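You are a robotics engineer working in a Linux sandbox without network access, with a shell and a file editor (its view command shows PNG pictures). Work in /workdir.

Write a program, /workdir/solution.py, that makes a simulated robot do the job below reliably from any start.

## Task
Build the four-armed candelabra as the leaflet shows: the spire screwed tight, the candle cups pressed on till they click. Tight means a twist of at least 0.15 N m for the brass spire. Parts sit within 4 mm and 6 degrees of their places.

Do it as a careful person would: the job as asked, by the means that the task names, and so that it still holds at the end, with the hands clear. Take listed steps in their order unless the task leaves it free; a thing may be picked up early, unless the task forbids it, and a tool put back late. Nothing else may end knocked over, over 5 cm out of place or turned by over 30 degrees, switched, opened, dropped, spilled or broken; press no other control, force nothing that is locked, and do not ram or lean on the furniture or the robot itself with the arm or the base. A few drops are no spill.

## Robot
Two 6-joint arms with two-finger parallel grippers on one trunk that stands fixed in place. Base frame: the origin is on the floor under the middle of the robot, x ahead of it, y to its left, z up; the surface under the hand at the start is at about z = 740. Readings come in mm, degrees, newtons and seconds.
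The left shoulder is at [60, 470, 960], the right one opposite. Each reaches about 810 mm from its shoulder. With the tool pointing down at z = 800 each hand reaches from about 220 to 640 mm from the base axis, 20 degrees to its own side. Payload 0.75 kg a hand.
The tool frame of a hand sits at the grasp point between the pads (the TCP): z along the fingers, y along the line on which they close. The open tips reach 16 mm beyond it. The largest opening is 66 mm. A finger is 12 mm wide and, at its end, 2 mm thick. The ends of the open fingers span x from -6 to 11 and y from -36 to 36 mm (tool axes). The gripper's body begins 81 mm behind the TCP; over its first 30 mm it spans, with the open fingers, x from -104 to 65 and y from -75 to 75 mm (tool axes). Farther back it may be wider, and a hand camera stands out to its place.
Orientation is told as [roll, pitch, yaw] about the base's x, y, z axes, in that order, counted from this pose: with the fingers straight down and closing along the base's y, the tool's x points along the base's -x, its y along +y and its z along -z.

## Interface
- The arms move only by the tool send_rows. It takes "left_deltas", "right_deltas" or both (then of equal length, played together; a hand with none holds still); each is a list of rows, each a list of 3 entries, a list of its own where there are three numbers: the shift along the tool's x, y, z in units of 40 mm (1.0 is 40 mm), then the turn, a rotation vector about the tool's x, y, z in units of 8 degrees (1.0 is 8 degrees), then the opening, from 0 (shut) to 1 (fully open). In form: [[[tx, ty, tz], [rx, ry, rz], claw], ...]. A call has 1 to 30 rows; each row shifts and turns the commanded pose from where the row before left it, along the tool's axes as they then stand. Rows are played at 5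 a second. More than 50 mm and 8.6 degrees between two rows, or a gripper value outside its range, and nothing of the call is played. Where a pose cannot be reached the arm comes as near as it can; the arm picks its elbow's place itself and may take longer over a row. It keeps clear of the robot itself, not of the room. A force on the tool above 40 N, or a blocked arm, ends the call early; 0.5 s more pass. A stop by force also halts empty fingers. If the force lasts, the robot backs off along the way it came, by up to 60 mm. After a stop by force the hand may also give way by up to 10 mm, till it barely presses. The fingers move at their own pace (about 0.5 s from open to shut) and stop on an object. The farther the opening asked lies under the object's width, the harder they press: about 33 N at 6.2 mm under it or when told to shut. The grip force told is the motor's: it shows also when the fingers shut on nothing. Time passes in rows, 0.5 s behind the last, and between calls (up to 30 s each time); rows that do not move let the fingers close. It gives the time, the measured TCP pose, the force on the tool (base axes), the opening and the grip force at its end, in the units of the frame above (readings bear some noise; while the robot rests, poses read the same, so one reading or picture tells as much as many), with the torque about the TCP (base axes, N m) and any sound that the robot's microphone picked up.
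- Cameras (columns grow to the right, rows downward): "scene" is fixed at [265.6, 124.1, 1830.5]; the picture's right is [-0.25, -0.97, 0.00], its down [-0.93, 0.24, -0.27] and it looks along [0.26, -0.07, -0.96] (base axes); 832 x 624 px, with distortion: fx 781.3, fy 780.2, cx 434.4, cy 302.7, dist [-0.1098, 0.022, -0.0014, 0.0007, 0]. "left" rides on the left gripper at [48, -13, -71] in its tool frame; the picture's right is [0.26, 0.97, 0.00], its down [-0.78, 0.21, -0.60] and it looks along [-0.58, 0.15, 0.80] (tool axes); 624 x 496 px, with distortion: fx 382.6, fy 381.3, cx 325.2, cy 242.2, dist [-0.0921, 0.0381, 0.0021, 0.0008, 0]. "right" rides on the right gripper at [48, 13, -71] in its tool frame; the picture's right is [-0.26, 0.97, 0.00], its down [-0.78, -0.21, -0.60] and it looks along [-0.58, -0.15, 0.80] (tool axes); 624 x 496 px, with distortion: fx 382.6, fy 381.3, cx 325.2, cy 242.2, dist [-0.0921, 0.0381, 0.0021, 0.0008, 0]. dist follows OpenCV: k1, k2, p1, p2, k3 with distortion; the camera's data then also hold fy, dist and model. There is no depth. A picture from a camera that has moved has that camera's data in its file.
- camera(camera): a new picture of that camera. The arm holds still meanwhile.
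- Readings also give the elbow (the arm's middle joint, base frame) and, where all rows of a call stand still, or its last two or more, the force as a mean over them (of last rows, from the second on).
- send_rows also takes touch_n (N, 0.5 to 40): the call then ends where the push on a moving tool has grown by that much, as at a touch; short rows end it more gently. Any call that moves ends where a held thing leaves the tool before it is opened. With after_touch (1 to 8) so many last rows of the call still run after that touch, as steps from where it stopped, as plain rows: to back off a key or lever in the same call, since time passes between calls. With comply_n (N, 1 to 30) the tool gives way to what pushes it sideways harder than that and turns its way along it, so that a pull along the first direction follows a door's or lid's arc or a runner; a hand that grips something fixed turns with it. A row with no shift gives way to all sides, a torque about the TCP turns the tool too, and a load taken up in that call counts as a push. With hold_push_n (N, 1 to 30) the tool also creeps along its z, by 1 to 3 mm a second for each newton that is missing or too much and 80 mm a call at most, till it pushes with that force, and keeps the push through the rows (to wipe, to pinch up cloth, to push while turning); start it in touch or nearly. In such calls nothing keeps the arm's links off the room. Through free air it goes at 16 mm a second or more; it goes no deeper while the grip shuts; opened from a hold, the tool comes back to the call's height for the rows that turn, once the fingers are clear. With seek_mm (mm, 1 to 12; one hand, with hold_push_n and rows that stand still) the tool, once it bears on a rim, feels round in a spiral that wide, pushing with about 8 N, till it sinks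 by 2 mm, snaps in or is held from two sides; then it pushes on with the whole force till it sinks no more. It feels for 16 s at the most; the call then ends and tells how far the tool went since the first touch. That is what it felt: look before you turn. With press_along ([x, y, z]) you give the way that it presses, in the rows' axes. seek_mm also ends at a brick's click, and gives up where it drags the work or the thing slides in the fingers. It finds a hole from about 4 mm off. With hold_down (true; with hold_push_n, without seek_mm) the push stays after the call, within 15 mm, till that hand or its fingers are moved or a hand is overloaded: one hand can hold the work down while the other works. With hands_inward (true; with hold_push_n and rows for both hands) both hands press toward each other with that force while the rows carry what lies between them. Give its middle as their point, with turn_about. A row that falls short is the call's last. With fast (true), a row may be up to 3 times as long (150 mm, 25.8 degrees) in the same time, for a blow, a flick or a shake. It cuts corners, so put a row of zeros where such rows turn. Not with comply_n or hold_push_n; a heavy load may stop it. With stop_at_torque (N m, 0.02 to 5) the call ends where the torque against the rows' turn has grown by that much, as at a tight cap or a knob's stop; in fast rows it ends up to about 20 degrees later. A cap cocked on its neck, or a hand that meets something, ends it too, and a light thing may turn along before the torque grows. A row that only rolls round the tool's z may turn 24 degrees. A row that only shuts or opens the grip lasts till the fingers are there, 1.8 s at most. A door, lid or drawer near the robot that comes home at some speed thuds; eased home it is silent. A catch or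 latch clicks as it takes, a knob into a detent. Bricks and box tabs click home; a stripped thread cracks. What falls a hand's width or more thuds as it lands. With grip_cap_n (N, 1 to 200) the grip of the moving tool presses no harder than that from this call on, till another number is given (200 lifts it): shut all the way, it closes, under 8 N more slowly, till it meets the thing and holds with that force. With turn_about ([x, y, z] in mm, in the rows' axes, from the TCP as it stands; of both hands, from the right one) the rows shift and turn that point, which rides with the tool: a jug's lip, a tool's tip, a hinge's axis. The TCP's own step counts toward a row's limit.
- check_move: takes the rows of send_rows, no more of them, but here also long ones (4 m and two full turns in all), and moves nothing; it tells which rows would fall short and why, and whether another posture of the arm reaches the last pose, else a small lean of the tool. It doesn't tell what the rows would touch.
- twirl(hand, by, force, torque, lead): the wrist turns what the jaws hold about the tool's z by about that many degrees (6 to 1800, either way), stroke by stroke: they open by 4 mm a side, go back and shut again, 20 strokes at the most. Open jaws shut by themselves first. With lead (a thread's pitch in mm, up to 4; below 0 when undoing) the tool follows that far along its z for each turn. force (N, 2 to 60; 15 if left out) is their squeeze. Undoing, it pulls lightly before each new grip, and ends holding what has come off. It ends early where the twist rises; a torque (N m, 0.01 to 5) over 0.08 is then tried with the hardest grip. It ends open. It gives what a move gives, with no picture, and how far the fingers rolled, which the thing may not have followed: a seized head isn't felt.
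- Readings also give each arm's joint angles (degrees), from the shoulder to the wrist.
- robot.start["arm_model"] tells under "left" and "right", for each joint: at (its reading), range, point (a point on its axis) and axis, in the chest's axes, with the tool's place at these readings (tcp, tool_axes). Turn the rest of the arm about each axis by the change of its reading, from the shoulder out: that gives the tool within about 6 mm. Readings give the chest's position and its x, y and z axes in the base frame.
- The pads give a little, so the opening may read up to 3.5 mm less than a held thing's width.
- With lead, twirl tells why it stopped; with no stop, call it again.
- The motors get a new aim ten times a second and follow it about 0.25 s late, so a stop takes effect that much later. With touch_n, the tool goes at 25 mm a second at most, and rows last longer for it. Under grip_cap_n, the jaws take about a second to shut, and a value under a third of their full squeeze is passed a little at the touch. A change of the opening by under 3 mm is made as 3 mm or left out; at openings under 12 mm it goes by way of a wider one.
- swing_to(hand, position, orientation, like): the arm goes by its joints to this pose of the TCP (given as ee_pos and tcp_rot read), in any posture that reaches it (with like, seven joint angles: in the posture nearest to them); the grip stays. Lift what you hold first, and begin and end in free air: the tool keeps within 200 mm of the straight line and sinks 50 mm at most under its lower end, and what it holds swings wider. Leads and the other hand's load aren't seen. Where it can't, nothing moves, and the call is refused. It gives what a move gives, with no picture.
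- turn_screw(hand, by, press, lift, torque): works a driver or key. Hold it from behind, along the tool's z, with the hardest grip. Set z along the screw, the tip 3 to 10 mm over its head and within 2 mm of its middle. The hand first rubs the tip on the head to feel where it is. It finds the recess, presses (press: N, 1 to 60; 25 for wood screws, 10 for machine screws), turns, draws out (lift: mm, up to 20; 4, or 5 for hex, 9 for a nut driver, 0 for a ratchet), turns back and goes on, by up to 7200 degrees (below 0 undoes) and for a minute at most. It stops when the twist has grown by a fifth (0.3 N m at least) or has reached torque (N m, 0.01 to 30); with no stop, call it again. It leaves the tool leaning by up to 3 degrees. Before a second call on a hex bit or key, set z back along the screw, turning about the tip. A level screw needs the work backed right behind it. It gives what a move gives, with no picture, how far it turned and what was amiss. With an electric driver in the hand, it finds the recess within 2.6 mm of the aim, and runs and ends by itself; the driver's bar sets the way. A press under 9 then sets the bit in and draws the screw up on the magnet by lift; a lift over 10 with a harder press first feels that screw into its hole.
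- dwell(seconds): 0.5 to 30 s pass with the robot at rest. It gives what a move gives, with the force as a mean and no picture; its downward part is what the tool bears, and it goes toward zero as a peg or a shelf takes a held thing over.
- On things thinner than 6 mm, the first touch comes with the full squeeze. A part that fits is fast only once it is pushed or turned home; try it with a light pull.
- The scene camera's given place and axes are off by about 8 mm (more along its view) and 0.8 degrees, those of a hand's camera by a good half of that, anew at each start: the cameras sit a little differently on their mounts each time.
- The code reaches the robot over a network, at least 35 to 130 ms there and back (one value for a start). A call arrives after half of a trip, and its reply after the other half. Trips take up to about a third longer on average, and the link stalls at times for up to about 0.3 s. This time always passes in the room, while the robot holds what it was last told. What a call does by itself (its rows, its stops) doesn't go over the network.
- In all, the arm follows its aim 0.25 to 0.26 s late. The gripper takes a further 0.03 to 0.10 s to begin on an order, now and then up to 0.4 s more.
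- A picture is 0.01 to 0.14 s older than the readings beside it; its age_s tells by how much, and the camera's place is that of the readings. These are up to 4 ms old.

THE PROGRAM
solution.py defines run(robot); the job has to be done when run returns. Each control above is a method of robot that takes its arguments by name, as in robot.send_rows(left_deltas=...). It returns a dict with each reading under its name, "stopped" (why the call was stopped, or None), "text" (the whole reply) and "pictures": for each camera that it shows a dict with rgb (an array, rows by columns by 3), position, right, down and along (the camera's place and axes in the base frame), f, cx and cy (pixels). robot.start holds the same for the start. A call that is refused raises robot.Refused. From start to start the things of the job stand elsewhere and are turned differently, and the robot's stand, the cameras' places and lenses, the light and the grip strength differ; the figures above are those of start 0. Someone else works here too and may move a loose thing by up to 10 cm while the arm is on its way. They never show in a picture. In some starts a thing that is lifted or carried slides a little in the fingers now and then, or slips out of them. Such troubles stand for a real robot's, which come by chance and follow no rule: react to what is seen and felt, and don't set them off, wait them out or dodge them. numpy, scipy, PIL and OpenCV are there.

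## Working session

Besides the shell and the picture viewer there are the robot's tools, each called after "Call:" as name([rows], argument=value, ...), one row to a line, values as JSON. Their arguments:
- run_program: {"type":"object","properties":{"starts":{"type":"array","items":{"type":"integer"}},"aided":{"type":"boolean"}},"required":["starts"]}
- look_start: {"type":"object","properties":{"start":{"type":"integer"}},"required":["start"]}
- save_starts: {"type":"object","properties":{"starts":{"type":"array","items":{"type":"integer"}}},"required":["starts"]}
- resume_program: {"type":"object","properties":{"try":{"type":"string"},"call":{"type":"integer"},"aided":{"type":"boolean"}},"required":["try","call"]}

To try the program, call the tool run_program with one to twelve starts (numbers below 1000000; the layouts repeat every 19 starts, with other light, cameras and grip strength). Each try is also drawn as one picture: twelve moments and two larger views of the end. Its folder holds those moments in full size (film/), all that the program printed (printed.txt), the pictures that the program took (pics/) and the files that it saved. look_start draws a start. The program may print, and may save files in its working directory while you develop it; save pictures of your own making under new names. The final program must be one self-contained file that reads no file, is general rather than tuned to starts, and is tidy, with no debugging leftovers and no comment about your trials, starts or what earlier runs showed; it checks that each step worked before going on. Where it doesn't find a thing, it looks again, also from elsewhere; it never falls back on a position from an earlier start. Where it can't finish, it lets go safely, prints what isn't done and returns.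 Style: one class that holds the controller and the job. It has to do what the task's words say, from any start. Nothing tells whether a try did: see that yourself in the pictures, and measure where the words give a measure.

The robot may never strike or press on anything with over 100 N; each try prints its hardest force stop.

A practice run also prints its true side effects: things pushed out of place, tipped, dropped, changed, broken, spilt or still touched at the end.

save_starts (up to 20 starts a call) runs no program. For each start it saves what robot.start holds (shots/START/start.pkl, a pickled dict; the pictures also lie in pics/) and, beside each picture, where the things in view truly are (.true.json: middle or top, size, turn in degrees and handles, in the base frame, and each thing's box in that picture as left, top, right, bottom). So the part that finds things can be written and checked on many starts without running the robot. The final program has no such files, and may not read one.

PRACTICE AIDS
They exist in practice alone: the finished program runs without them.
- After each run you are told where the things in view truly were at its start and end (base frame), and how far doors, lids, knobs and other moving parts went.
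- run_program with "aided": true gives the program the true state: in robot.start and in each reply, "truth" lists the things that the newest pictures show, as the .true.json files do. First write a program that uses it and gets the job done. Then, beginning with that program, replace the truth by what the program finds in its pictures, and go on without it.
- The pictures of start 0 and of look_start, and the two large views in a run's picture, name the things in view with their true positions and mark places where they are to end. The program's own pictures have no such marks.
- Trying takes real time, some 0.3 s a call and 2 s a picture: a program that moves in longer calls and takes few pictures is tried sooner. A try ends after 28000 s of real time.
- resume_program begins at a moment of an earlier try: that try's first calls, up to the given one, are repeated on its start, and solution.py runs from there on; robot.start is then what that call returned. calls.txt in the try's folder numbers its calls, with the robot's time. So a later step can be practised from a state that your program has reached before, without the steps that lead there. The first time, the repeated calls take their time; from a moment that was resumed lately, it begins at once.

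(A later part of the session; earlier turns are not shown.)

Call:
run_program(starts=[200,202,203,204,205,206], aided=true)

```text
start 200: the program ran to its end; ended at 3332 s after 1669 calls; force stops 2, the hardest at 40 N; side effects: none; picture: runs/040_start200/film.png
truly, at the start (base frame, mm): candelabra foot middle [388.0, -98.0, 842.0], turned -122.0 degrees; baluster stem middle [328.0, 184.0, 758.0], turned 110.0 degrees; four-way hub middle [606.0, 131.0, 772.0], turned -45.0 degrees; copper knop middle [531.0, 18.0, 769.0], turned -97.0 degrees; scroll arm middle [437.0, 300.0, 748.0], turned -106.0 degrees; drip pan middle [451.0, -294.0, 765.0], turned -90.0 degrees; scroll arm middle [483.0, 171.0, 794.0], turned 180.0 degrees; drip pan middle [451.0, -384.0, 765.0], turned -90.0 degrees; scroll arm middle [583.0, 277.0, 754.0], turned -51.0 degrees; drip pan middle [536.0, -294.0, 765.0], turned -90.0 degrees; scroll arm middle [442.0, 108.0, 760.0], turned -97.0 degrees; drip pan middle [536.0, -384.0, 765.0], turned -90.0 degrees; brass spire middle [599.0, -173.0, 763.0], turned 176.0 degrees; candle cup middle [620.0, 29.0, 764.0], turned 85.0 degrees; candle cup middle [534.0, -67.0, 765.0], turned -120.0 degrees; candle cup middle [393.0, -238.0, 757.0], turned -131.0 degrees
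truly, at the end (base frame, mm): candelabra foot middle [322.0, 5.0, 833.0], turned -95.0 degrees; baluster stem middle [321.0, 5.0, 807.0], turned 74.0 degrees; four-way hub middle [322.0, 5.0, 860.0], turned -95.0 degrees; copper knop middle [322.0, 5.0, 897.0], turned -152.0 degrees; scroll arm middle [327.0, 71.0, 875.0], turned 85.0 degrees; drip pan middle [314.0, -96.0, 893.0], turned -104.0 degrees; scroll arm middle [387.0, 0.0, 875.0], turned -5.0 degrees; drip pan middle [221.0, 13.0, 893.0], turned -96.0 degrees; scroll arm middle [256.0, 11.0, 875.0], turned 175.0 degrees; drip pan middle [330.0, 106.0, 893.0], turned 34.0 degrees; scroll arm middle [316.0, -61.0, 875.0], turned -95.0 degrees; drip pan middle [423.0, -3.0, 893.0], turned -12.0 degrees; brass spire middle [322.0, 5.0, 943.0], turned 87.0 degrees; candle cup middle [220.0, 14.0, 917.0], turned -99.0 degrees; candle cup middle [330.0, 106.0, 918.0], turned 172.0 degrees; candle cup middle [313.0, -96.0, 917.0], turned 149.0 degrees
The candelabra is built.

start 202: the program ran to its end; ended at 2553 s after 1406 calls; force stops 0; side effects: none; picture: runs/040_start202/film.png
truly, at the start (base frame, mm): candelabra foot middle [436.0, 34.0, 845.0], turned 74.0 degrees; baluster stem middle [423.0, 419.0, 759.0], turned -6.0 degrees; four-way hub middle [606.0, 231.0, 772.0], turned -45.0 degrees; copper knop middle [635.0, 29.0, 769.0], turned -122.0 degrees; scroll arm middle [414.0, 307.0, 757.0], turned -25.0 degrees; drip pan middle [451.0, -194.0, 765.0], turned -90.0 degrees; scroll arm middle [578.0, 342.0, 755.0], turned 76.0 degrees; drip pan middle [451.0, -284.0, 765.0], turned -90.0 degrees; scroll arm middle [483.0, 221.0, 794.0], turned 180.0 degrees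; drip pan middle [536.0, -194.0, 765.0], turned -90.0 degrees; scroll arm middle [483.0, 171.0, 794.0], turned 180.0 degrees; drip pan middle [536.0, -284.0, 765.0], turned -90.0 degrees; brass spire middle [580.0, 92.0, 762.0], turned -132.0 degrees; candle cup middle [562.0, 34.0, 765.0], turned -104.0 degrees; candle cup middle [541.0, -126.0, 765.0], turned 82.0 degrees; candle cup middle [611.0, -312.0, 765.0], turned -73.0 degrees
truly, at the end (base frame, mm): candelabra foot middle [320.0, 12.0, 833.0], turned 85.0 degrees; baluster stem middle [320.0, 11.0, 807.0], turned 131.0 degrees; four-way hub middle [320.0, 12.0, 860.0], turned -95.0 degrees; copper knop middle [321.0, 12.0, 897.0], turned -107.0 degrees; scroll arm middle [254.0, 18.0, 875.0], turned 175.0 degrees; drip pan middle [220.0, 21.0, 893.0], turned -101.0 degrees; scroll arm middle [326.0, 78.0, 875.0], turned 85.0 degrees; drip pan middle [311.0, -88.0, 893.0], turned 173.0 degrees; scroll arm middle [386.0, 6.0, 875.0], turned -5.0 degrees; drip pan middle [329.0, 113.0, 893.0], turned -142.0 degrees; scroll arm middle [314.0, -54.0, 875.0], turned -95.0 degrees; drip pan middle [421.0, 2.0, 893.0], turned 21.0 degrees; brass spire middle [320.0, 12.0, 943.0], turned -128.0 degrees; candle cup middle [330.0, 114.0, 917.0], turned 43.0 degrees; candle cup middle [219.0, 22.0, 917.0], turned -118.0 degrees; candle cup middle [422.0, 3.0, 917.0], turned -103.0 degrees
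The candelabra is built.

start 203: the program ran to its end; ended at 2230 s after 1166 calls; force stops 0; side effects: none; picture: runs/040_start203/film.png
truly, at the start (base frame, mm): candelabra foot middle [426.0, -47.0, 845.0], turned -112.0 degrees; baluster stem middle [566.0, 339.0, 785.0], turned 152.0 degrees; four-way hub middle [608.0, 228.0, 772.0], turned -47.0 degrees; copper knop middle [598.0, 129.0, 769.0], turned 48.0 degrees; scroll arm middle [462.0, 280.0, 760.0], turned 123.0 degrees; drip pan middle [440.0, -192.0, 765.0], turned -92.0 degrees; scroll arm middle [505.0, 87.0, 760.0], turned 153.0 degrees; drip pan middle [438.0, -282.0, 765.0], turned -92.0 degrees; scroll arm middle [485.0, 222.0, 794.0], turned 178.0 degrees; drip pan middle [525.0, -195.0, 765.0], turned -92.0 degrees; scroll arm middle [366.0, 202.0, 748.0], turned 74.0 degrees; drip pan middle [523.0, -285.0, 765.0], turned -92.0 degrees; brass spire middle [543.0, -127.0, 762.0], turned -69.0 degrees; candle cup middle [594.0, 27.0, 765.0], turned -89.0 degrees; candle cup middle [657.0, 25.0, 759.0], turned 55.0 degrees; candle cup middle [439.0, -384.0, 753.0], turned -121.0 degrees
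truly, at the end (base frame, mm): candelabra foot middle [323.0, 18.0, 833.0], turned -99.0 degrees; baluster stem middle [323.0, 18.0, 807.0], turned -65.0 degrees; four-way hub middle [323.0, 18.0, 860.0], turned -99.0 degrees; copper knop middle [323.0, 18.0, 897.0], turned -34.0 degrees; scroll arm middle [333.0, 84.0, 875.0], turned 81.0 degrees; drip pan middle [223.0, 33.0, 893.0], turned 127.0 degrees; scroll arm middle [389.0, 8.0, 875.0], turned -9.0 degrees; drip pan middle [308.0, -82.0, 893.0], turned 167.0 degrees; scroll arm middle [313.0, -47.0, 875.0], turned -99.0 degrees; drip pan middle [338.0, 118.0, 893.0], turned -150.0 degrees; scroll arm middle [258.0, 28.0, 875.0], turned 171.0 degrees; drip pan middle [423.0, 3.0, 893.0], turned -100.0 degrees; brass spire middle [323.0, 18.0, 943.0], turned 101.0 degrees; candle cup middle [339.0, 119.0, 917.0], turned 32.0 degrees; candle cup middle [307.0, -82.0, 917.0], turned 3.0 degrees; candle cup middle [222.0, 34.0, 917.0], turned -40.0 degrees
The candelabra is built.

start 204: the program ran to its end; ended at 5224 s after 2753 calls; force stops 0; side effects: cd arm1 is still touched; picture: runs/040_start204/film.png
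truly, at the start (base frame, mm): candelabra foot middle [394.0, -5.0, 843.0], turned 100.0 degrees; baluster stem middle [718.0, 274.0, 758.0], turned 85.0 degrees; four-way hub middle [606.0, 181.0, 772.0], turned -45.0 degrees; copper knop middle [622.0, -48.0, 769.0], turned 17.0 degrees; scroll arm middle [588.0, 294.0, 758.0], turned -128.0 degrees; drip pan middle [451.0, -244.0, 765.0], turned -90.0 degrees; scroll arm middle [394.0, 210.0, 754.0], turned 19.0 degrees; drip pan middle [451.0, -334.0, 765.0], turned -90.0 degrees; scroll arm middle [483.0, 171.0, 794.0], turned -180.0 degrees; drip pan middle [536.0, -244.0, 765.0], turned -90.0 degrees; scroll arm middle [483.0, 121.0, 794.0], turned -180.0 degrees; drip pan middle [536.0, -334.0, 765.0], turned -90.0 degrees; brass spire middle [690.0, -201.0, 750.0], turned 85.0 degrees; candle cup middle [520.0, -144.0, 765.0], turned 114.0 degrees; candle cup middle [531.0, -80.0, 765.0], turned -162.0 degrees; candle cup middle [541.0, -431.0, 757.0], turned -98.0 degrees
truly, at the end (base frame, mm): candelabra foot middle [339.0, -32.0, 833.0], turned 82.0 degrees; baluster stem middle [339.0, -33.0, 807.0], turned 0.0 degrees; four-way hub middle [339.0, -32.0, 860.0], turned -7.0 degrees; copper knop middle [339.0, -33.0, 897.0], turned 72.0 degrees; scroll arm middle [274.0, -25.0, 889.0], turned 173.0 degrees; drip pan middle [338.0, -303.0, 745.0], turned 104.0 degrees; scroll arm middle [400.0, -30.0, 913.0], turned -9.0 degrees; drip pan middle [276.0, -304.0, 745.0], turned -124.0 degrees; scroll arm middle [405.0, -41.0, 889.0], turned -9.0 degrees; drip pan middle [298.0, -221.0, 745.0], turned -27.0 degrees; scroll arm middle [332.0, -98.0, 888.0], turned -97.0 degrees; drip pan middle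 [297.0, -222.0, 755.0], turned -94.0 degrees; brass spire middle [339.0, -32.0, 943.0], turned -1.0 degrees; candle cup middle [522.0, -145.0, 765.0], turned 112.0 degrees; candle cup middle [533.0, -81.0, 765.0], turned -176.0 degrees; candle cup middle [541.0, -432.0, 757.0], turned -105.0 degrees

start 205: the program ran to its end; ended at 2482 s after 1328 calls; force stops 0; side effects: none; picture: runs/040_start205/film.png
truly, at the start (base frame, mm): candelabra foot middle [379.0, 24.0, 841.0], turned 78.0 degrees; baluster stem middle [663.0, 374.0, 773.0], turned -46.0 degrees; four-way hub middle [606.0, 231.0, 772.0], turned -45.0 degrees; copper knop middle [628.0, 15.0, 769.0], turned -11.0 degrees; scroll arm middle [507.0, 340.0, 760.0], turned 9.0 degrees; drip pan middle [451.0, -194.0, 765.0], turned -90.0 degrees; scroll arm middle [426.0, 285.0, 756.0], turned -156.0 degrees; drip pan middle [451.0, -284.0, 765.0], turned -90.0 degrees; scroll arm middle [484.0, 221.0, 794.0], turned 180.0 degrees; drip pan middle [536.0, -194.0, 765.0], turned -90.0 degrees; scroll arm middle [404.0, 307.0, 757.0], turned 180.0 degrees; drip pan middle [536.0, -284.0, 765.0], turned -90.0 degrees; brass spire middle [582.0, -47.0, 763.0], turned 127.0 degrees; candle cup middle [671.0, -256.0, 753.0], turned -118.0 degrees; candle cup middle [633.0, 112.0, 765.0], turned 64.0 degrees; candle cup middle [665.0, -369.0, 753.0], turned 73.0 degrees
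truly, at the end (base frame, mm): candelabra foot middle [326.0, 3.0, 833.0], turned 66.0 degrees; baluster stem middle [326.0, 3.0, 807.0], turned -139.0 degrees; four-way hub middle [326.0, 3.0, 860.0], turned -113.0 degrees; copper knop middle [325.0, 3.0, 897.0], turned -10.0 degrees; scroll arm middle [300.0, -58.0, 875.0], turned -113.0 degrees; drip pan middle [217.0, -70.0, 745.0], turned -28.0 degrees; scroll arm middle [265.0, 29.0, 875.0], turned 157.0 degrees; drip pan middle [232.0, 43.0, 893.0], turned 105.0 degrees; scroll arm middle [387.0, -22.0, 875.0], turned -23.0 degrees; drip pan middle [364.0, 97.0, 893.0], turned -152.0 degrees; scroll arm middle [351.0, 64.0, 875.0], turned 67.0 degrees; drip pan middle [419.0, -36.0, 893.0], turned -171.0 degrees; brass spire middle [326.0, 3.0, 943.0], turned -164.0 degrees; candle cup middle [231.0, 43.0, 917.0], turned 2.0 degrees; candle cup middle [365.0, 97.0, 917.0], turned 75.0 degrees; candle cup middle [420.0, -36.0, 917.0], turned -82.0 degrees
The candelabra is built.

start 206: the program ran to its end; ended at 2036 s after 1064 calls; force stops 0; side effects: none; picture: runs/040_start206/film.png
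truly, at the start (base frame, mm): candelabra foot middle [448.0, -72.0, 845.0], turned 118.0 degrees; baluster stem middle [621.0, 238.0, 785.0], turned -91.0 degrees; four-way hub middle [614.0, 153.0, 772.0], turned -46.0 degrees; copper knop middle [601.0, -98.0, 769.0], turned 86.0 degrees; scroll arm middle [503.0, 309.0, 754.0], turned -37.0 degrees; drip pan middle [449.0, -268.0, 765.0], turned -91.0 degrees; scroll arm middle [468.0, 259.0, 758.0], turned -112.0 degrees; drip pan middle [446.0, -358.0, 765.0], turned -91.0 degrees; scroll arm middle [441.0, 93.0, 761.0], turned 167.0 degrees; drip pan middle [533.0, -270.0, 765.0], turned -91.0 degrees; scroll arm middle [460.0, 58.0, 760.0], turned 3.0 degrees; drip pan middle [531.0, -360.0, 765.0], turned -91.0 degrees; brass spire middle [640.0, -212.0, 763.0], turned -7.0 degrees; candle cup middle [622.0, -154.0, 765.0], turned 85.0 degrees; candle cup middle [613.0, -282.0, 771.0], turned -91.0 degrees; candle cup middle [430.0, -412.0, 765.0], turned 139.0 degrees
truly, at the end (base frame, mm): candelabra foot middle [331.0, 6.0, 833.0], turned 85.0 degrees; baluster stem middle [330.0, 6.0, 807.0], turned -140.0 degrees; four-way hub middle [331.0, 6.0, 860.0], turned -96.0 degrees; copper knop middle [331.0, 6.0, 897.0], turned 52.0 degrees; scroll arm middle [338.0, 72.0, 875.0], turned 84.0 degrees; drip pan middle [229.0, 17.0, 893.0], turned -150.0 degrees; scroll arm middle [396.0, -1.0, 875.0], turned -6.0 degrees; drip pan middle [320.0, -95.0, 893.0], turned -175.0 degrees; scroll arm middle [323.0, -59.0, 875.0], turned -96.0 degrees; drip pan middle [342.0, 108.0, 893.0], turned 22.0 degrees; scroll arm middle [265.0, 14.0, 875.0], turned 174.0 degrees; drip pan middle [432.0, -5.0,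 893.0], turned -104.0 degrees; brass spire middle [331.0, 6.0, 943.0], turned -153.0 degrees; candle cup middle [342.0, 108.0, 917.0], turned -113.0 degrees; candle cup middle [432.0, -5.0, 917.0], turned -86.0 degrees; candle cup middle [229.0, 17.0, 917.0], turned -38.0 degrees
The candelabra is built.
```

```bash
cd /workdir; for s in 200 202 203 204 205 206; do echo "== $s"; grep -E "DROP|GIVE UP|TROUBLE|Traceback|END|STOP.*force|FOUND ON|search|TRUTH|SHOVE" runs/040_start$s/log.txt | grep -v "slipped out" | cut -c1-210 | awk '!/TRUTH/ || !seen[$3 $4 $5 $6]++' | head -60; done > /tmp/s.txt; grep -v TRUTH /tmp/s.txt | cut -c1-150 | awk '/== 204/{p=0} /== 205/{p=1} /== 200/{p=1} p'
```

```text
== 200
[45] search 19 (0.7,) 21s foot[401 -98 750] knop[529  19 752] arm[567 313 748] arm[455 333 748] pan[ 533 -294  759] spire[ 605 -145  763] arm[455 143 
[245] DROP spire travel [ 342. -294.  770.] gap 0.0 t=457
[264] search 7 (0.75,) 4s missing {'spire': 1}
[300] search 15 (0.7,) 6s spire[ 355 -254  753] missing {}
[543] DROP arm travel [370.  24. 936.] gap 0.0 t=1005
[561] search 7 (0.75,) 4s arm[397   7 756] missing {}
[677] DROP arm slide [519. 222. 796.] gap 0.0 t=1242
[696] search 7 (0.75,) 4s missing {'arm': np.int64(1)}
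[731] search 15 (0.7,) 12s missing {'arm': np.int64(1)}
[749] search 22 (0.62,) 9s arm[518 222 784] missing {}
[758] TROUBLE the left arm has no free way | advance advance deliver install put_on travel during travel
[759]    STOP send_rows stopped in row 8 (left hand): the force on the tool passed its limit at 40 N (the readings are from after the stop); the comma
[759] TROUBLE the left arm was stopped: stopped in row 8 (left hand): the force on the tool passed its limit at 40 N (the readings are from after the 
[760]    STOP send_rows stopped in row 6 (left hand): the force on the tool passed its limit at 40 N (the readings are from after the stop); the comma
[796] search 15 (0.7,) 15s arm[435 176 799] pan[ 512 -333  771] pan[ 468 -421  770] pan[ 522 -422  772] cup[ 578 -141  763] cup[533 -25 766] pan[ 430 
[812] search 22 (0.62,) 13s cup[ 316 -217  755] missing {'cup': np.int64(1)}
[830] search 29 (0.55,) 15s cup[ 455 -503  785] missing {}
[892] search 7 (0.75,) 4s missing {'arm': np.int64(1)}
[926] search 15 (0.7,) 19s arm[456 334 748] missing {'cup': np.int64(2)}
[944] search 22 (0.62,) 13s missing {'cup': np.int64(2)}
[962] search 29 (0.55,) 15s cup[ 315 -213  748] cup[ 462 -508  782] missing {}
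[984] TROUBLE the arm cannot be taken as it lies | advance advance fetch take take
[1121] DROP pan lift [ 524. -422.  813.] gap 0.0 t=2183
[1132] search 4 (0.75,) 1s pan[ 523 -423  772] missing {}
[1200] DROP pan slide [217.  10. 894.] gap 30.7 t=2315
[1324] TROUBLE the cup is not where it was | advance advance fetch take take refit refit lose
[1335] search 4 (0.75,) 2s missing {'cup': np.int64(1)}
[1369] search 15 (0.7,) 12s missing {'cup': np.int64(2)}
[1387] search 22 (0.62,) 14s missing {'cup': np.int64(2)}
[1405] search 29 (0.55,) 15s cup[ 472 -509  777] missing {'cup': np.int64(1)}
[1422] search 36 () 16s cup[ 289 -211  791] missing {}
[1426] TROUBLE the cup is not where it was | advance advance fetch take take refit refit lose
[1437] search 4 (0.75,) 2s missing {'cup': np.int64(1)}
[1472] search 15 (0.7,) 11s missing {'cup': np.int64(2)}
[1489] search 22 (0.62,) 13s cup[ 453 -553  772] missing {'cup': np.int64(1)}
[1507] search 29 (0.55,) 15s cup[ 315 -214  747] missing {}
[1511] TROUBLE the cup is not where it was | advance advance fetch take take refit refit lose
[1522] search 4 (0.75,) 1s cup[ 469 -519  748] missing {}
[1576] DROP cup travel [ 331. -282.  782.] gap 0.0 t=3159
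[1597] search 7 (0.75,) 1s cup[ 331 -281  747] missing {}
[1669] END built 17 faults [] t=3614 cpu=643
== 202
[45] search 19 (0.7,) 28s knop[633  28 751] foot[434  32 751] arm[382 330 752] arm[555 307 761] pan[ 534 -194  758] pan[ 534 -284  758] pan[ 449 -284 
[63] search 26 (0.62,) 13s missing {'cup': 1}
[80] search 33 (0.55,) 15s missing {'cup': 1}
[96] search 40 () 18s cup[ 716 -344  750] missing {}
[234] DROP hub slide [325.  -2. 925.] gap 24.8 t=500
[245] TROUBLE the hub does not go on | advance advance deliver install put_on
[320] DROP knop travel [515.  -9. 875.] gap 0.0 t=644
[338] search 7 (0.75,) 2s knop[513  56 751] missing {}
[390] DROP spire lift [605.  84. 808.] gap 0.0 t=775
[408] search 7 (0.75,) 1s spire[606  85 765] missing {}
[935] TROUBLE the left arm was stopped: a row fell short | advance advance deliver set_down set_down let_go let_go back_off moved
[972] search 15 (0.7,) 5s missing {}
[1215] DROP cup travel [482. -73. 888.] gap 0.0 t=2190
[1234] search 7 (0.75,) 2s cup[484 -83 760] missing {}
[1325] DROP cup travel [ 572. -247. 1052.] gap 0.0 t=2396
[1344] search 7 (0.75,) 1s cup[ 682 -140  746] missing {}
[1406] END built 17 faults [] t=2936 cpu=416
== 203
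[45] search 19 (0.7,) 27s knop[601 126 755] foot[428 -49 754] cup[643  30 764] pan[ 524 -286  762] pan[ 527 -196  762] cup[ 621 -334  763] pan[ 439 -2
[82] DROP stem enter [326.  21. 931.] gap 0.0 t=187
[101] FOUND ON SEAT stem [2.4 0.8 0.4][-0.1 -0.1 -0. ]
[101] search 7 (0.75,) 2s stem[327  22 775] missing {}
[538] TROUBLE the rack is not where it was | advance advance deliver set_down set_down put_on cross_sight cross_sight sight sight follow_work follow_w
[601] search 15 (0.7,) 5s missing {}
[693] DROP pan travel [471. -95. 927.] gap 0.0 t=1285
[712] search 7 (0.75,) 2s pan[ 472 -114  754] missing {}
[803] DROP pan travel [ 351. -148.  933.] gap 0.0 t=1481
[825] search 7 (0.75,) 7s missing {'pan': np.int64(1)}
[860] search 15 (0.7,) 6s pan[ 367 -165  760] missing {}
[947] DROP cup travel [488. -76. 919.] gap 0.0 t=1790
[966] search 7 (0.75,) 2s cup[ 564 -103  763] missing {}
[1078] search 7 (0.75,) 1s cup[303 235 751] missing {}
[1105] DROP cup lift [323. 261. 792.] gap 0.0 t=2111
[1126] search 7 (0.75,) 1s cup[324 262 752] missing {}
[1166] END built 17 faults [] t=2572 cpu=347
== 205
[45] search 19 (0.7,) 21s knop[629  19 753] foot[394  26 750] arm[468 348 760] cup[ 673 -347  749] stem[662 378 740] arm[463 292 764] pan[ 538 -280  7
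[422] TROUBLE the arm has shifted in the fingers | advance advance deliver install put_on enter during enter enter sight sight check_slip
[458] TROUBLE the arm has shifted in the fingers | advance advance deliver install put_on enter during enter enter sight sight check_slip
[786] DROP pan travel [366. 103. 921.] gap 0.0 t=1385
[805] FOUND ON SEAT pan [-1.6 -0.1  0.6][ 1.8  1.4 -0.1]
[805] search 7 (0.75,) 2s pan[365 100 888] missing {}
[817] DROP pan lift [ 541. -279.  797.] gap 0.0 t=1450
[836] search 7 (0.75,) 2s pan[ 540 -280  760] missing {}
[885] DROP pan travel [267.   7. 990.] gap 0.0 t=1574
[904] search 7 (0.75,) 9s missing {'pan': 1}
[940] search 15 (0.7,) 10s missing {'pan': np.int64(1)}
[958] search 22 (0.62,) 11s pan[220 -68 757] missing {}
[993] TROUBLE no pan can be taken | advance advance fetch free_up
[1029] search 15 (0.7,) 4s missing {}
[1029] TROUBLE no pan can be taken | advance advance fetch free_up
[1064] search 15 (0.7,) 5s missing {}
[1064] TROUBLE no pan can be taken | advance advance fetch free_up
[1064] GIVE UP pan
[1098] search 15 (0.7,) 5s missing {}
[1127] DROP cup lift [327. 262. 789.] gap 0.0 t=2110
[1146] search 7 (0.75,) 2s cup[329 261 749] missing {}
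[1234] DROP cup lift [ 664. -239.  796.] gap 0.0 t=2311
[1253] search 7 (0.75,) 1s cup[ 666 -242  749] missing {}
[1328] END built 16 faults [] t=2800 cpu=388
== 206
[45] search 19 (0.7,) 22s knop[602 -95 756] foot[449 -70 755] cup[ 615 -279  756] arm[480 342 751] pan[ 533 -358  764] pan[ 535 -268  764] pan[ 450 -2
[203] DROP knop travel [429. -54. 863.] gap 0.0 t=422
[222] search 7 (0.75,) 2s knop[448 -14 769] missing {}
[279] DROP spire travel [ 630. -225.  951.] gap 0.0 t=587
[298] search 7 (0.75,) 1s spire[ 707 -226  757] missing {}
[601] TROUBLE the arm has shifted in the fingers | advance advance deliver set_down set_down put_on cross_sight cross_sight sight sight check_slip
[902] DROP pan enter [319. -92. 914.] gap 0.0 t=1749
[921] FOUND ON SEAT pan [-0.2 -0.1  0.4][-0.5  0.1 -0. ]
[921] search 7 (0.75,) 2s pan[319 -93 890] missing {}
[1064] END built 17 faults [] t=2377 cpu=312
```

```bash
cd /workdir; grep -E "DROP|GIVE UP|TROUBLE|Traceback|END|STOP.*force|FOUND ON|search|SHOVE|SEATED|RETAKE|take " runs/040_start204/log.txt | cut -c1-170 | head -150
```

```text
[45] search 19 (0.7,) 22s knop[617 -42 748] foot[406  -2 750] arm[347 212 745] pan[ 533 -330  756] pan[ 532 -240  756] pan[ 447 -241  756] pan[ 448 -331  756] arm[609 322
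[45] take foot [406.  -2. 750.] right tilt 59 at [ 0.  0. 52.] w 6.1 score 0.9 seat t=155
[61] take stem [676. 280. 757.] left tilt 31 at [-7.  0. 25.] w 36.0 score -1.0 rest t=194
[81] take stem [318. 253. 753.] left tilt 39 at [-3.  0. 33.] w 35.9 score 0.6 seat t=227
[120]   SEATED stem 0.3 sup 0.34/295 fill 0.97 [ 0.2 -1.1  0.3][-0.3 -0.   0. ]
[120] take hub [598. 186. 747.] left tilt 50 at [ 2.  2. 39.] w 24.2 score 0.6 seat t=297
[133] DROP hub travel [332.  13. 956.] gap 0.0 t=279
[133] TROUBLE the hub has slipped out | advance advance deliver install put_on travel during travel go moved
[151] search 7 (0.75,) 4s hub[435 115 765] missing {}
[151] take arm [512. 175. 781.] left tilt 3 at [-3. -1. 27.] w 12.9 score -0.3 seat t=360
[188] take arm [513. 126. 781.] left tilt 3 at [-3. -1. 27.] w 12.9 score -0.4 seat t=435
[219] DROP arm slide [513. 276. 792.] gap 13.0 t=450
[232] take hub [435. 115. 765.] left tilt 17 at [-2. -2. 39.] w 24.2 score 0.8 seat t=519
[242] TROUBLE the hub cannot be taken as it lies | advance advance fetch take take
[242] take hub [421. 104. 787.] left tilt 26 at [37.  5. 15.] w 18.3 score -0.8 seat t=535
[290]   SEATED hub 13.8 sup 0.28/471 fill 0.96 [ 0.1 -0.5 13.8][-0.2  0.1  4.5]
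[292]   SEATED hub 13.2 sup 0.27/702 fill 0.96 [ 0.  -0.2 13.2][-0.   0.2  4.3]
[295] RETAKE hub left 50 [-2.  2. 39.]
[312]   SEATED hub 13.3 sup 0.23/208 fill 0.93 [-0.4 -0.7 13.3][-0.7  0.3  4.3]
[315]   SEATED hub 13.1 sup 0.28/449 fill 0.96 [-0.3 -0.1 13.1][-0.2  0.7  3.4]
[318] RETAKE hub right 60 [32.  0. 15.]
[335]   SEATED hub 13.9 sup 0.22/207 fill 0.96 [ 1.5 -0.2 13.9][ 1.1  0.9 11.2]
[337]   SEATED hub 13.8 sup 0.24/432 fill 0.94 [ 0.8  0.2 13.8][ 0.3  0.8 11.1]
[340] RETAKE hub right 50 [29. -0. 21.]
[357]   SEATED hub 12.8 sup 0.14/234 fill 0.88 [-1.6  3.1 12.8][ 0.2  0.3 12.9]
[359]   SEATED hub 13.7 sup 0.19/459 fill 0.90 [-0.3  0.  13.7][-0.   0.8 11.2]
[359] take knop [617. -42. 748.] right tilt 41 at [ 1.  1. 24.] w 27.1 score 0.2 seat t=758
[373] DROP knop travel [582. -28. 840.] gap 0.0 t=733
[373] TROUBLE the knop has slipped out | advance advance deliver install put_on travel during travel go moved
[392] search 7 (0.75,) 1s knop[613 -43 748] missing {}
[392] take knop [613. -43. 748.] right tilt 40 at [ 1.  1. 24.] w 27.1 score 0.7 seat t=810
[429]   SEATED knop 0.2 sup 0.42/554 fill 0.91 [-0.1 -0.3 -0.2][0.1 0.5 0. ]
[429] take spire [ 699. -169.  748.] right tilt 37 at [-9. -2. 28.] w 17.5 score -6.3 rest t=884
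[447] take spire [ 316. -278.  747.] right tilt 35 at [-6. -1. 34.] w 17.5 score -2.9 rest t=925
[461] DROP spire travel [ 291. -258.  790.] gap 0.0 t=915
[461] TROUBLE the spire has slipped out | advance advance deliver set_down set_down travel during travel go moved
[480] search 7 (0.75,) 3s missing {'spire': 1}
[516] search 15 (0.7,) 10s spire[ 338 -102  750] missing {'cup': np.int64(1)}
[533] search 22 (0.62,) 12s cup[ 724 -280  756] missing {}
[533] take spire [ 338. -102.  750.] right tilt 32 at [-6.  0. 34.] w 17.5 score -1.8 rest t=1104
[549] take spire [ 289. -179.  735.] right tilt 1 at [ 0. -0. 20.] w 22.2 score 0.0 seat t=1138
[701]   SEATED spire 5.1 sup 0.34/221 fill 0.97 [1.7 0.7 5.1][-0.2  1.1  0. ]
[704]   SEATED spire 0.6 sup 0.23/423 fill 0.98 [0.6 0.8 0.6][ 0.2 -0.7 -0. ]
[704] take arm [512. 276. 780.] left tilt 17 at [74.  1. 17.] w 15.6 score -0.5 seat t=1462
[753]   SEATED arm 13.0 sup 0.24/426 fill 0.97 [ 2.2 -2.9 13. ][1.4 0.1 1.2]
[755]   SEATED arm 11.7 sup 0.22/693 fill 0.98 [ 1.4  0.2 11.7][ 1.6 -0.1  0.5]
[760] RETAKE arm right 92 [ 9. -0. 10.]
[765] TROUBLE the arm was missed by the fingers | advance advance secure rework close_on close_on close_on lose
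[782] FOUND ON SEAT arm [ 1.3  0.1 12. ][1.  0.  1.4]
[782] search 7 (0.75,) 2s arm[332 -38 875] missing {}
[786]   SEATED arm 11.3 sup 0.33/269 fill 0.95 [ 2.   1.2 11.3][1.2 0.6 0.2]
[788]   SEATED arm 11.1 sup 0.31/520 fill 0.97 [ 0.4  0.6 11.1][1.2 0.4 0.5]
[791] RETAKE arm right 61 [ 7.  0. 15.]
[808]   SEATED arm 12.5 sup 0.19/216 fill 0.99 [ 0.1 -0.2 12.5][ 1.5 -0.7  0. ]
[810]   SEATED arm 11.7 sup 0.25/468 fill 0.98 [ 0.3  0.5 11.7][ 1.8 -0.6  0.1]
[813] RETAKE arm right 62 [ 7.  0. 15.]
[830]   SEATED arm 9.7 sup 0.17/220 fill 0.99 [-0.2 -1.1  9.7][-0.4 -0.6 -0. ]
[833]   SEATED arm 11.7 sup 0.27/455 fill 0.98 [ 0.1  0.5 11.7][ 1.6 -0.8  0.1]
[836] RETAKE arm right 2 [69. -1. 26.]
[854]   SEATED arm 7.4 sup 0.16/196 fill 0.99 [-0.3 -0.4  7.4][-0.2  0.7 -0.2]
[856]   SEATED arm 12.2 sup 0.26/465 fill 0.99 [ 0.3  1.  12.2][ 2.   0.8 -0.6]
[856] take arm [512. 226. 781.] left tilt 20 at [72.  1. 26.] w 16.6 score 0.2 seat t=1750
[902]   SEATED arm 12.0 sup 0.27/502 fill 1.00 [-0.5  0.6 12. ][ 0.3  2.  -0.5]
[904]   SEATED arm 12.2 sup 0.28/780 fill 0.99 [-0.2  0.7 12.2][-0.2  2.  -1. ]
[907] RETAKE arm right 41 [ 75. -10.  21.]
[925]   SEATED arm 12.7 sup 0.23/239 fill 0.99 [ 1.2  0.5 12.7][-1.1  1.7  1. ]
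[927]   SEATED arm 11.7 sup 0.23/502 fill 1.00 [ 0.8  0.8 11.7][-1.6  1.5  0.4]
[930] RETAKE arm right 39 [73. -3. 23.]
[947]   SEATED arm 10.5 sup 0.24/270 fill 0.99 [ 3.5 -1.2 10.5][-0.4  0.8  1. ]
[949]   SEATED arm 11.4 sup 0.27/524 fill 0.98 [ 0.8  1.6 11.4][-0.9  1.1  0.8]
[953] RETAKE arm left 81 [72.  6. 12.]
[971]   SEATED arm 11.7 sup 0.30/237 fill 0.99 [ 0.7 -0.6 11.7][-0.5  0.8  3.5]
[973]   SEATED arm 10.5 sup 0.25/506 fill 0.99 [ 0.9 -0.4 10.5][-0.4  0.8  0.8]
[973] take arm [610. 322. 750.] left tilt 35 at [69. 10. 21.] w 15.7 score -4.3 rest t=2006
[1010] take arm [508. 277. 784.] left tilt 9 at [73.  1. 23.] w 16.2 score -0.6 seat t=2083
[1031] TROUBLE the arm has shifted in the fingers | advance advance deliver install put_on cross_sight cross_sight sight sight check_slip
[1068]   SEATED arm 11.8 sup 0.32/398 fill 0.99 [-0.9  0.2 11.8][ 0.1 -1.2  1.5]
[1070]   SEATED arm 12.0 sup 0.32/650 fill 0.99 [ 0.3  0.1 12. ][ 0.6 -1.4  0.9]
[1073] RETAKE arm left 9 [68. -2. 22.]
[1091]   SEATED arm 11.0 sup 0.37/124 fill 0.98 [-2.8 -0.4 11. ][-0.6 -0.1  2. ]
[1093]   SEATED arm 10.7 sup 0.35/399 fill 0.99 [-0.1  0.2 10.7][ 0.3 -1.4  2.2]
[1097] RETAKE arm left 1 [72.  3. 26.]
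[1114]   SEATED arm 11.5 sup 0.23/244 fill 0.99 [-1.  -9.7 11.4][ 0.1 -1.1 18.8]
[1116]   SEATED arm 12.1 sup 0.29/524 fill 0.99 [-0.1 -9.5 12.1][-0.  -1.8 19. ]
[1119] RETAKE arm left 2 [72.  3. 20.]
[1136]   SEATED arm 10.6 sup 0.25/250 fill 0.99 [-4.5 -7.4 10.6][ 0.6 -0.6 15.1]
[1138]   SEATED arm 11.7 sup 0.29/494 fill 0.98 [-3.  -6.4 11.7][ 0.2 -1.7 15.3]
[1138] take arm [347. 212. 745.] left tilt 34 at [74.  7. 24.] w 17.0 score -3.2 rest t=2349
[1234] TROUBLE the arm does not go on | advance advance deliver set_down set_down put_on
[1277] TROUBLE the rack is not where it was | advance advance deliver set_down set_down put_on cross_sight cross_sight sight sight follow_work follow_work
[1359] search 15 (0.7,) 10s missing {'cup': np.int64(1)}
[1377] search 22 (0.62,) 12s cup[ 728 -276  743] missing {}
[1377] take arm [513. 226. 781.] left tilt 30 at [72.  0. 21.] w 15.9 score 0.7 seat t=2794
[1409] TROUBLE the arm has shifted in the fingers | advance advance deliver install put_on enter during enter enter sight sight check_slip
[1418] TROUBLE the arm has shifted in the fingers | advance advance deliver install put_on cross_sight cross_sight sight sight check_slip
[1426] TROUBLE the arm has shifted in the fingers | advance advance deliver install put_on cross_sight cross_sight sight sight check_slip
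[1454] take arm [512. 275. 782.] left tilt 40 at [71.  3. 23.] w 16.5 score 2.1 seat t=2986
[1521] TROUBLE the arm has shifted in the fingers | advance advance deliver install put_on enter during enter enter sight sight check_slip
[1529] TROUBLE the arm has shifted in the fingers | advance advance deliver install put_on cross_sight cross_sight sight sight check_slip
[1556] search 7 (0.75,) 1s arm[318 317 745] missing {}
[1556] take arm [318. 317. 745.] left tilt 12 at [72. 12. 15.] w 15.0 score 1.2 seat t=3222
[1573] TROUBLE the arm has shifted in the fingers | advance advance deliver install put_on cross_sight cross_sight sight sight check_slip
[1583] take arm [299. 102. 744.] left tilt 30 at [72.  9. 23.] w 16.7 score 0.2 seat t=3270
[1602] TROUBLE the arm has shifted in the fingers | advance advance deliver install put_on cross_sight cross_sight sight sight check_slip
[1602] GIVE UP arm
[1627] take pan [ 532. -240.  756.] right tilt 31 at [-0.  0. 15.] w 46.4 score 0.6 seat t=3351
[1647] TROUBLE the pin of a scroll arm is not seen | advance advance deliver install put_on enter during enter enter sight sight doubt_scroll_arm
[1674] search 7 (0.75,) 1s missing {}
[1709] search 15 (0.7,) 5s missing {}
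[1712]   SEATED arm inf sup 0.10/243 fill 0.36 [-1.8  0.6 -1. ][-0.3  0.8 13.9]
[1714]   SEATED arm inf sup 0.09/481 fill 0.26 [-4.4 -1.6  0.5][-2.8  1.6 11.9]
[1714] TROUBLE the arm has not stayed on its seat | advance advance secure lose
[1733] search 7 (0.75,) 2s missing {}
[1751] search 7 (0.75,) 2s missing {}
[1785] search 15 (0.7,) 5s missing {}
[1785] take arm [515. 276. 780.] left tilt 41 at [74.  6. 17.] w 16.0 score 1.7 seat t=3592
[1820] take arm [514. 276. 781.] left tilt 40 at [72.  3. 23.] w 16.4 score 2.3 seat t=3648
[1841] TROUBLE the arm has shifted in the fingers | advance advance deliver install put_on cross_sight cross_sight sight sight check_slip
[1864] TROUBLE the arm has shifted in the fingers | advance advance deliver install put_on enter during enter enter sight sight check_slip
[1873] TROUBLE the arm has shifted in the fingers | advance advance deliver set_down set_down put_on cross_sight cross_sight sight sight check_slip
[1950] TROUBLE the foot is not where it was | advance advance deliver install put_on cross_sight cross_sight sight sight follow_work follow_work
[2028] search 15 (0.7,) 5s missing {}
[2028] take arm [515. 274. 781.] left tilt 59 at [70.  9. 23.] w 16.7 score 3.4 seat t=4067
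[2054] TROUBLE the arm has shifted in the fingers | advance advance deliver install put_on enter during enter enter sight sight check_slip
[2073] TROUBLE the arm has shifted in the fingers | advance advance deliver install put_on enter during enter enter sight sight check_slip
[2081] TROUBLE the arm has shifted in the fingers | advance advance deliver install put_on cross_sight cross_sight sight sight check_slip
[2109] search 7 (0.75,) 1s arm[273 249 745] missing {}
[2109] take arm [273. 249. 745.] left tilt 16 at [70.  9. 17.] w 14.0 score -0.8 seat t=4250
[2118] GIVE UP arm
[2126] take pan [ 534. -331.  756.] right tilt 20 at [-2.  5. 13.] w 46.3 score 0.9 seat t=4275
[2146] TROUBLE the pin of a scroll arm is not seen | advance advance deliver install put_on enter during enter enter sight sight doubt_scroll_arm
[2173] search 7 (0.75,) 1s missing {}
[2208] search 15 (0.7,) 4s missing {}
[2211]   SEATED arm 2.7 sup 0.12/265 fill 0.79 [-1.9 -0.3  2.7][ 0.2  2.9 -1.2]
[2213]   SEATED arm 11.6 sup 0.30/518 fill 0.97 [ 1.   0.3 11.6][-1.  -1.4  0.2]
[2217] RETAKE arm left 50 [73. -5. 22.]
[2234]   SEATED arm 10.3 sup 0.23/249 fill 0.98 [ 0.9 -1.3 10.2][-0.4 -1.3  1. ]
[2236]   SEATED arm 11.6 sup 0.31/485 fill 0.97 [ 0.5  0.7 11.6][-0.8 -1.5  0.4]
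[2239] RETAKE arm left 49 [72.  0. 18.]
[2256]   SEATED arm 9.1 sup 0.23/254 fill 0.98 [-0.9 -0.4  9.1][-0.2  0.6 -0.2]
[2259]   SEATED arm 11.2 sup 0.30/501 fill 0.97 [ 0.4  0.9 11.2][-0.7 -0.9  0.5]
[2262] RETAKE arm left 60 [ 69. -11.  17.]
[2279]   SEATED arm 9.5 sup 0.26/217 fill 0.98 [1.4 2.7 9.4][ 0.1 -3.3 -6.5]
[2281]   SEATED arm 12.0 sup 0.28/464 fill 0.97 [ 2.2  3.9 12. ][-0.7 -2.2 -6.9]
[2281] take pan [ 449. -242.  756.] right tilt 20 at [-1.  5. 13.] w 46.3 score 0.9 seat t=4544
[2312] TROUBLE the pin of a scroll arm is not seen | advance advance deliver install put_on enter during enter enter sight sight doubt_scroll_arm
[2339] search 7 (0.75,) 1s pan[ 334 -298  737] missing {}
[2342]   SEATED arm 8.3 sup 0.25/273 fill 0.98 [0.8 0.9 8.3][ 0.9 -1.9 -8.4]
[2344]   SEATED arm 12.2 sup 0.30/520 fill 0.97 [ 1.3  5.  12.2][  0.   -1.9 -10.8]
[2347] RETAKE arm left 2 [72.  3. 20.]
```

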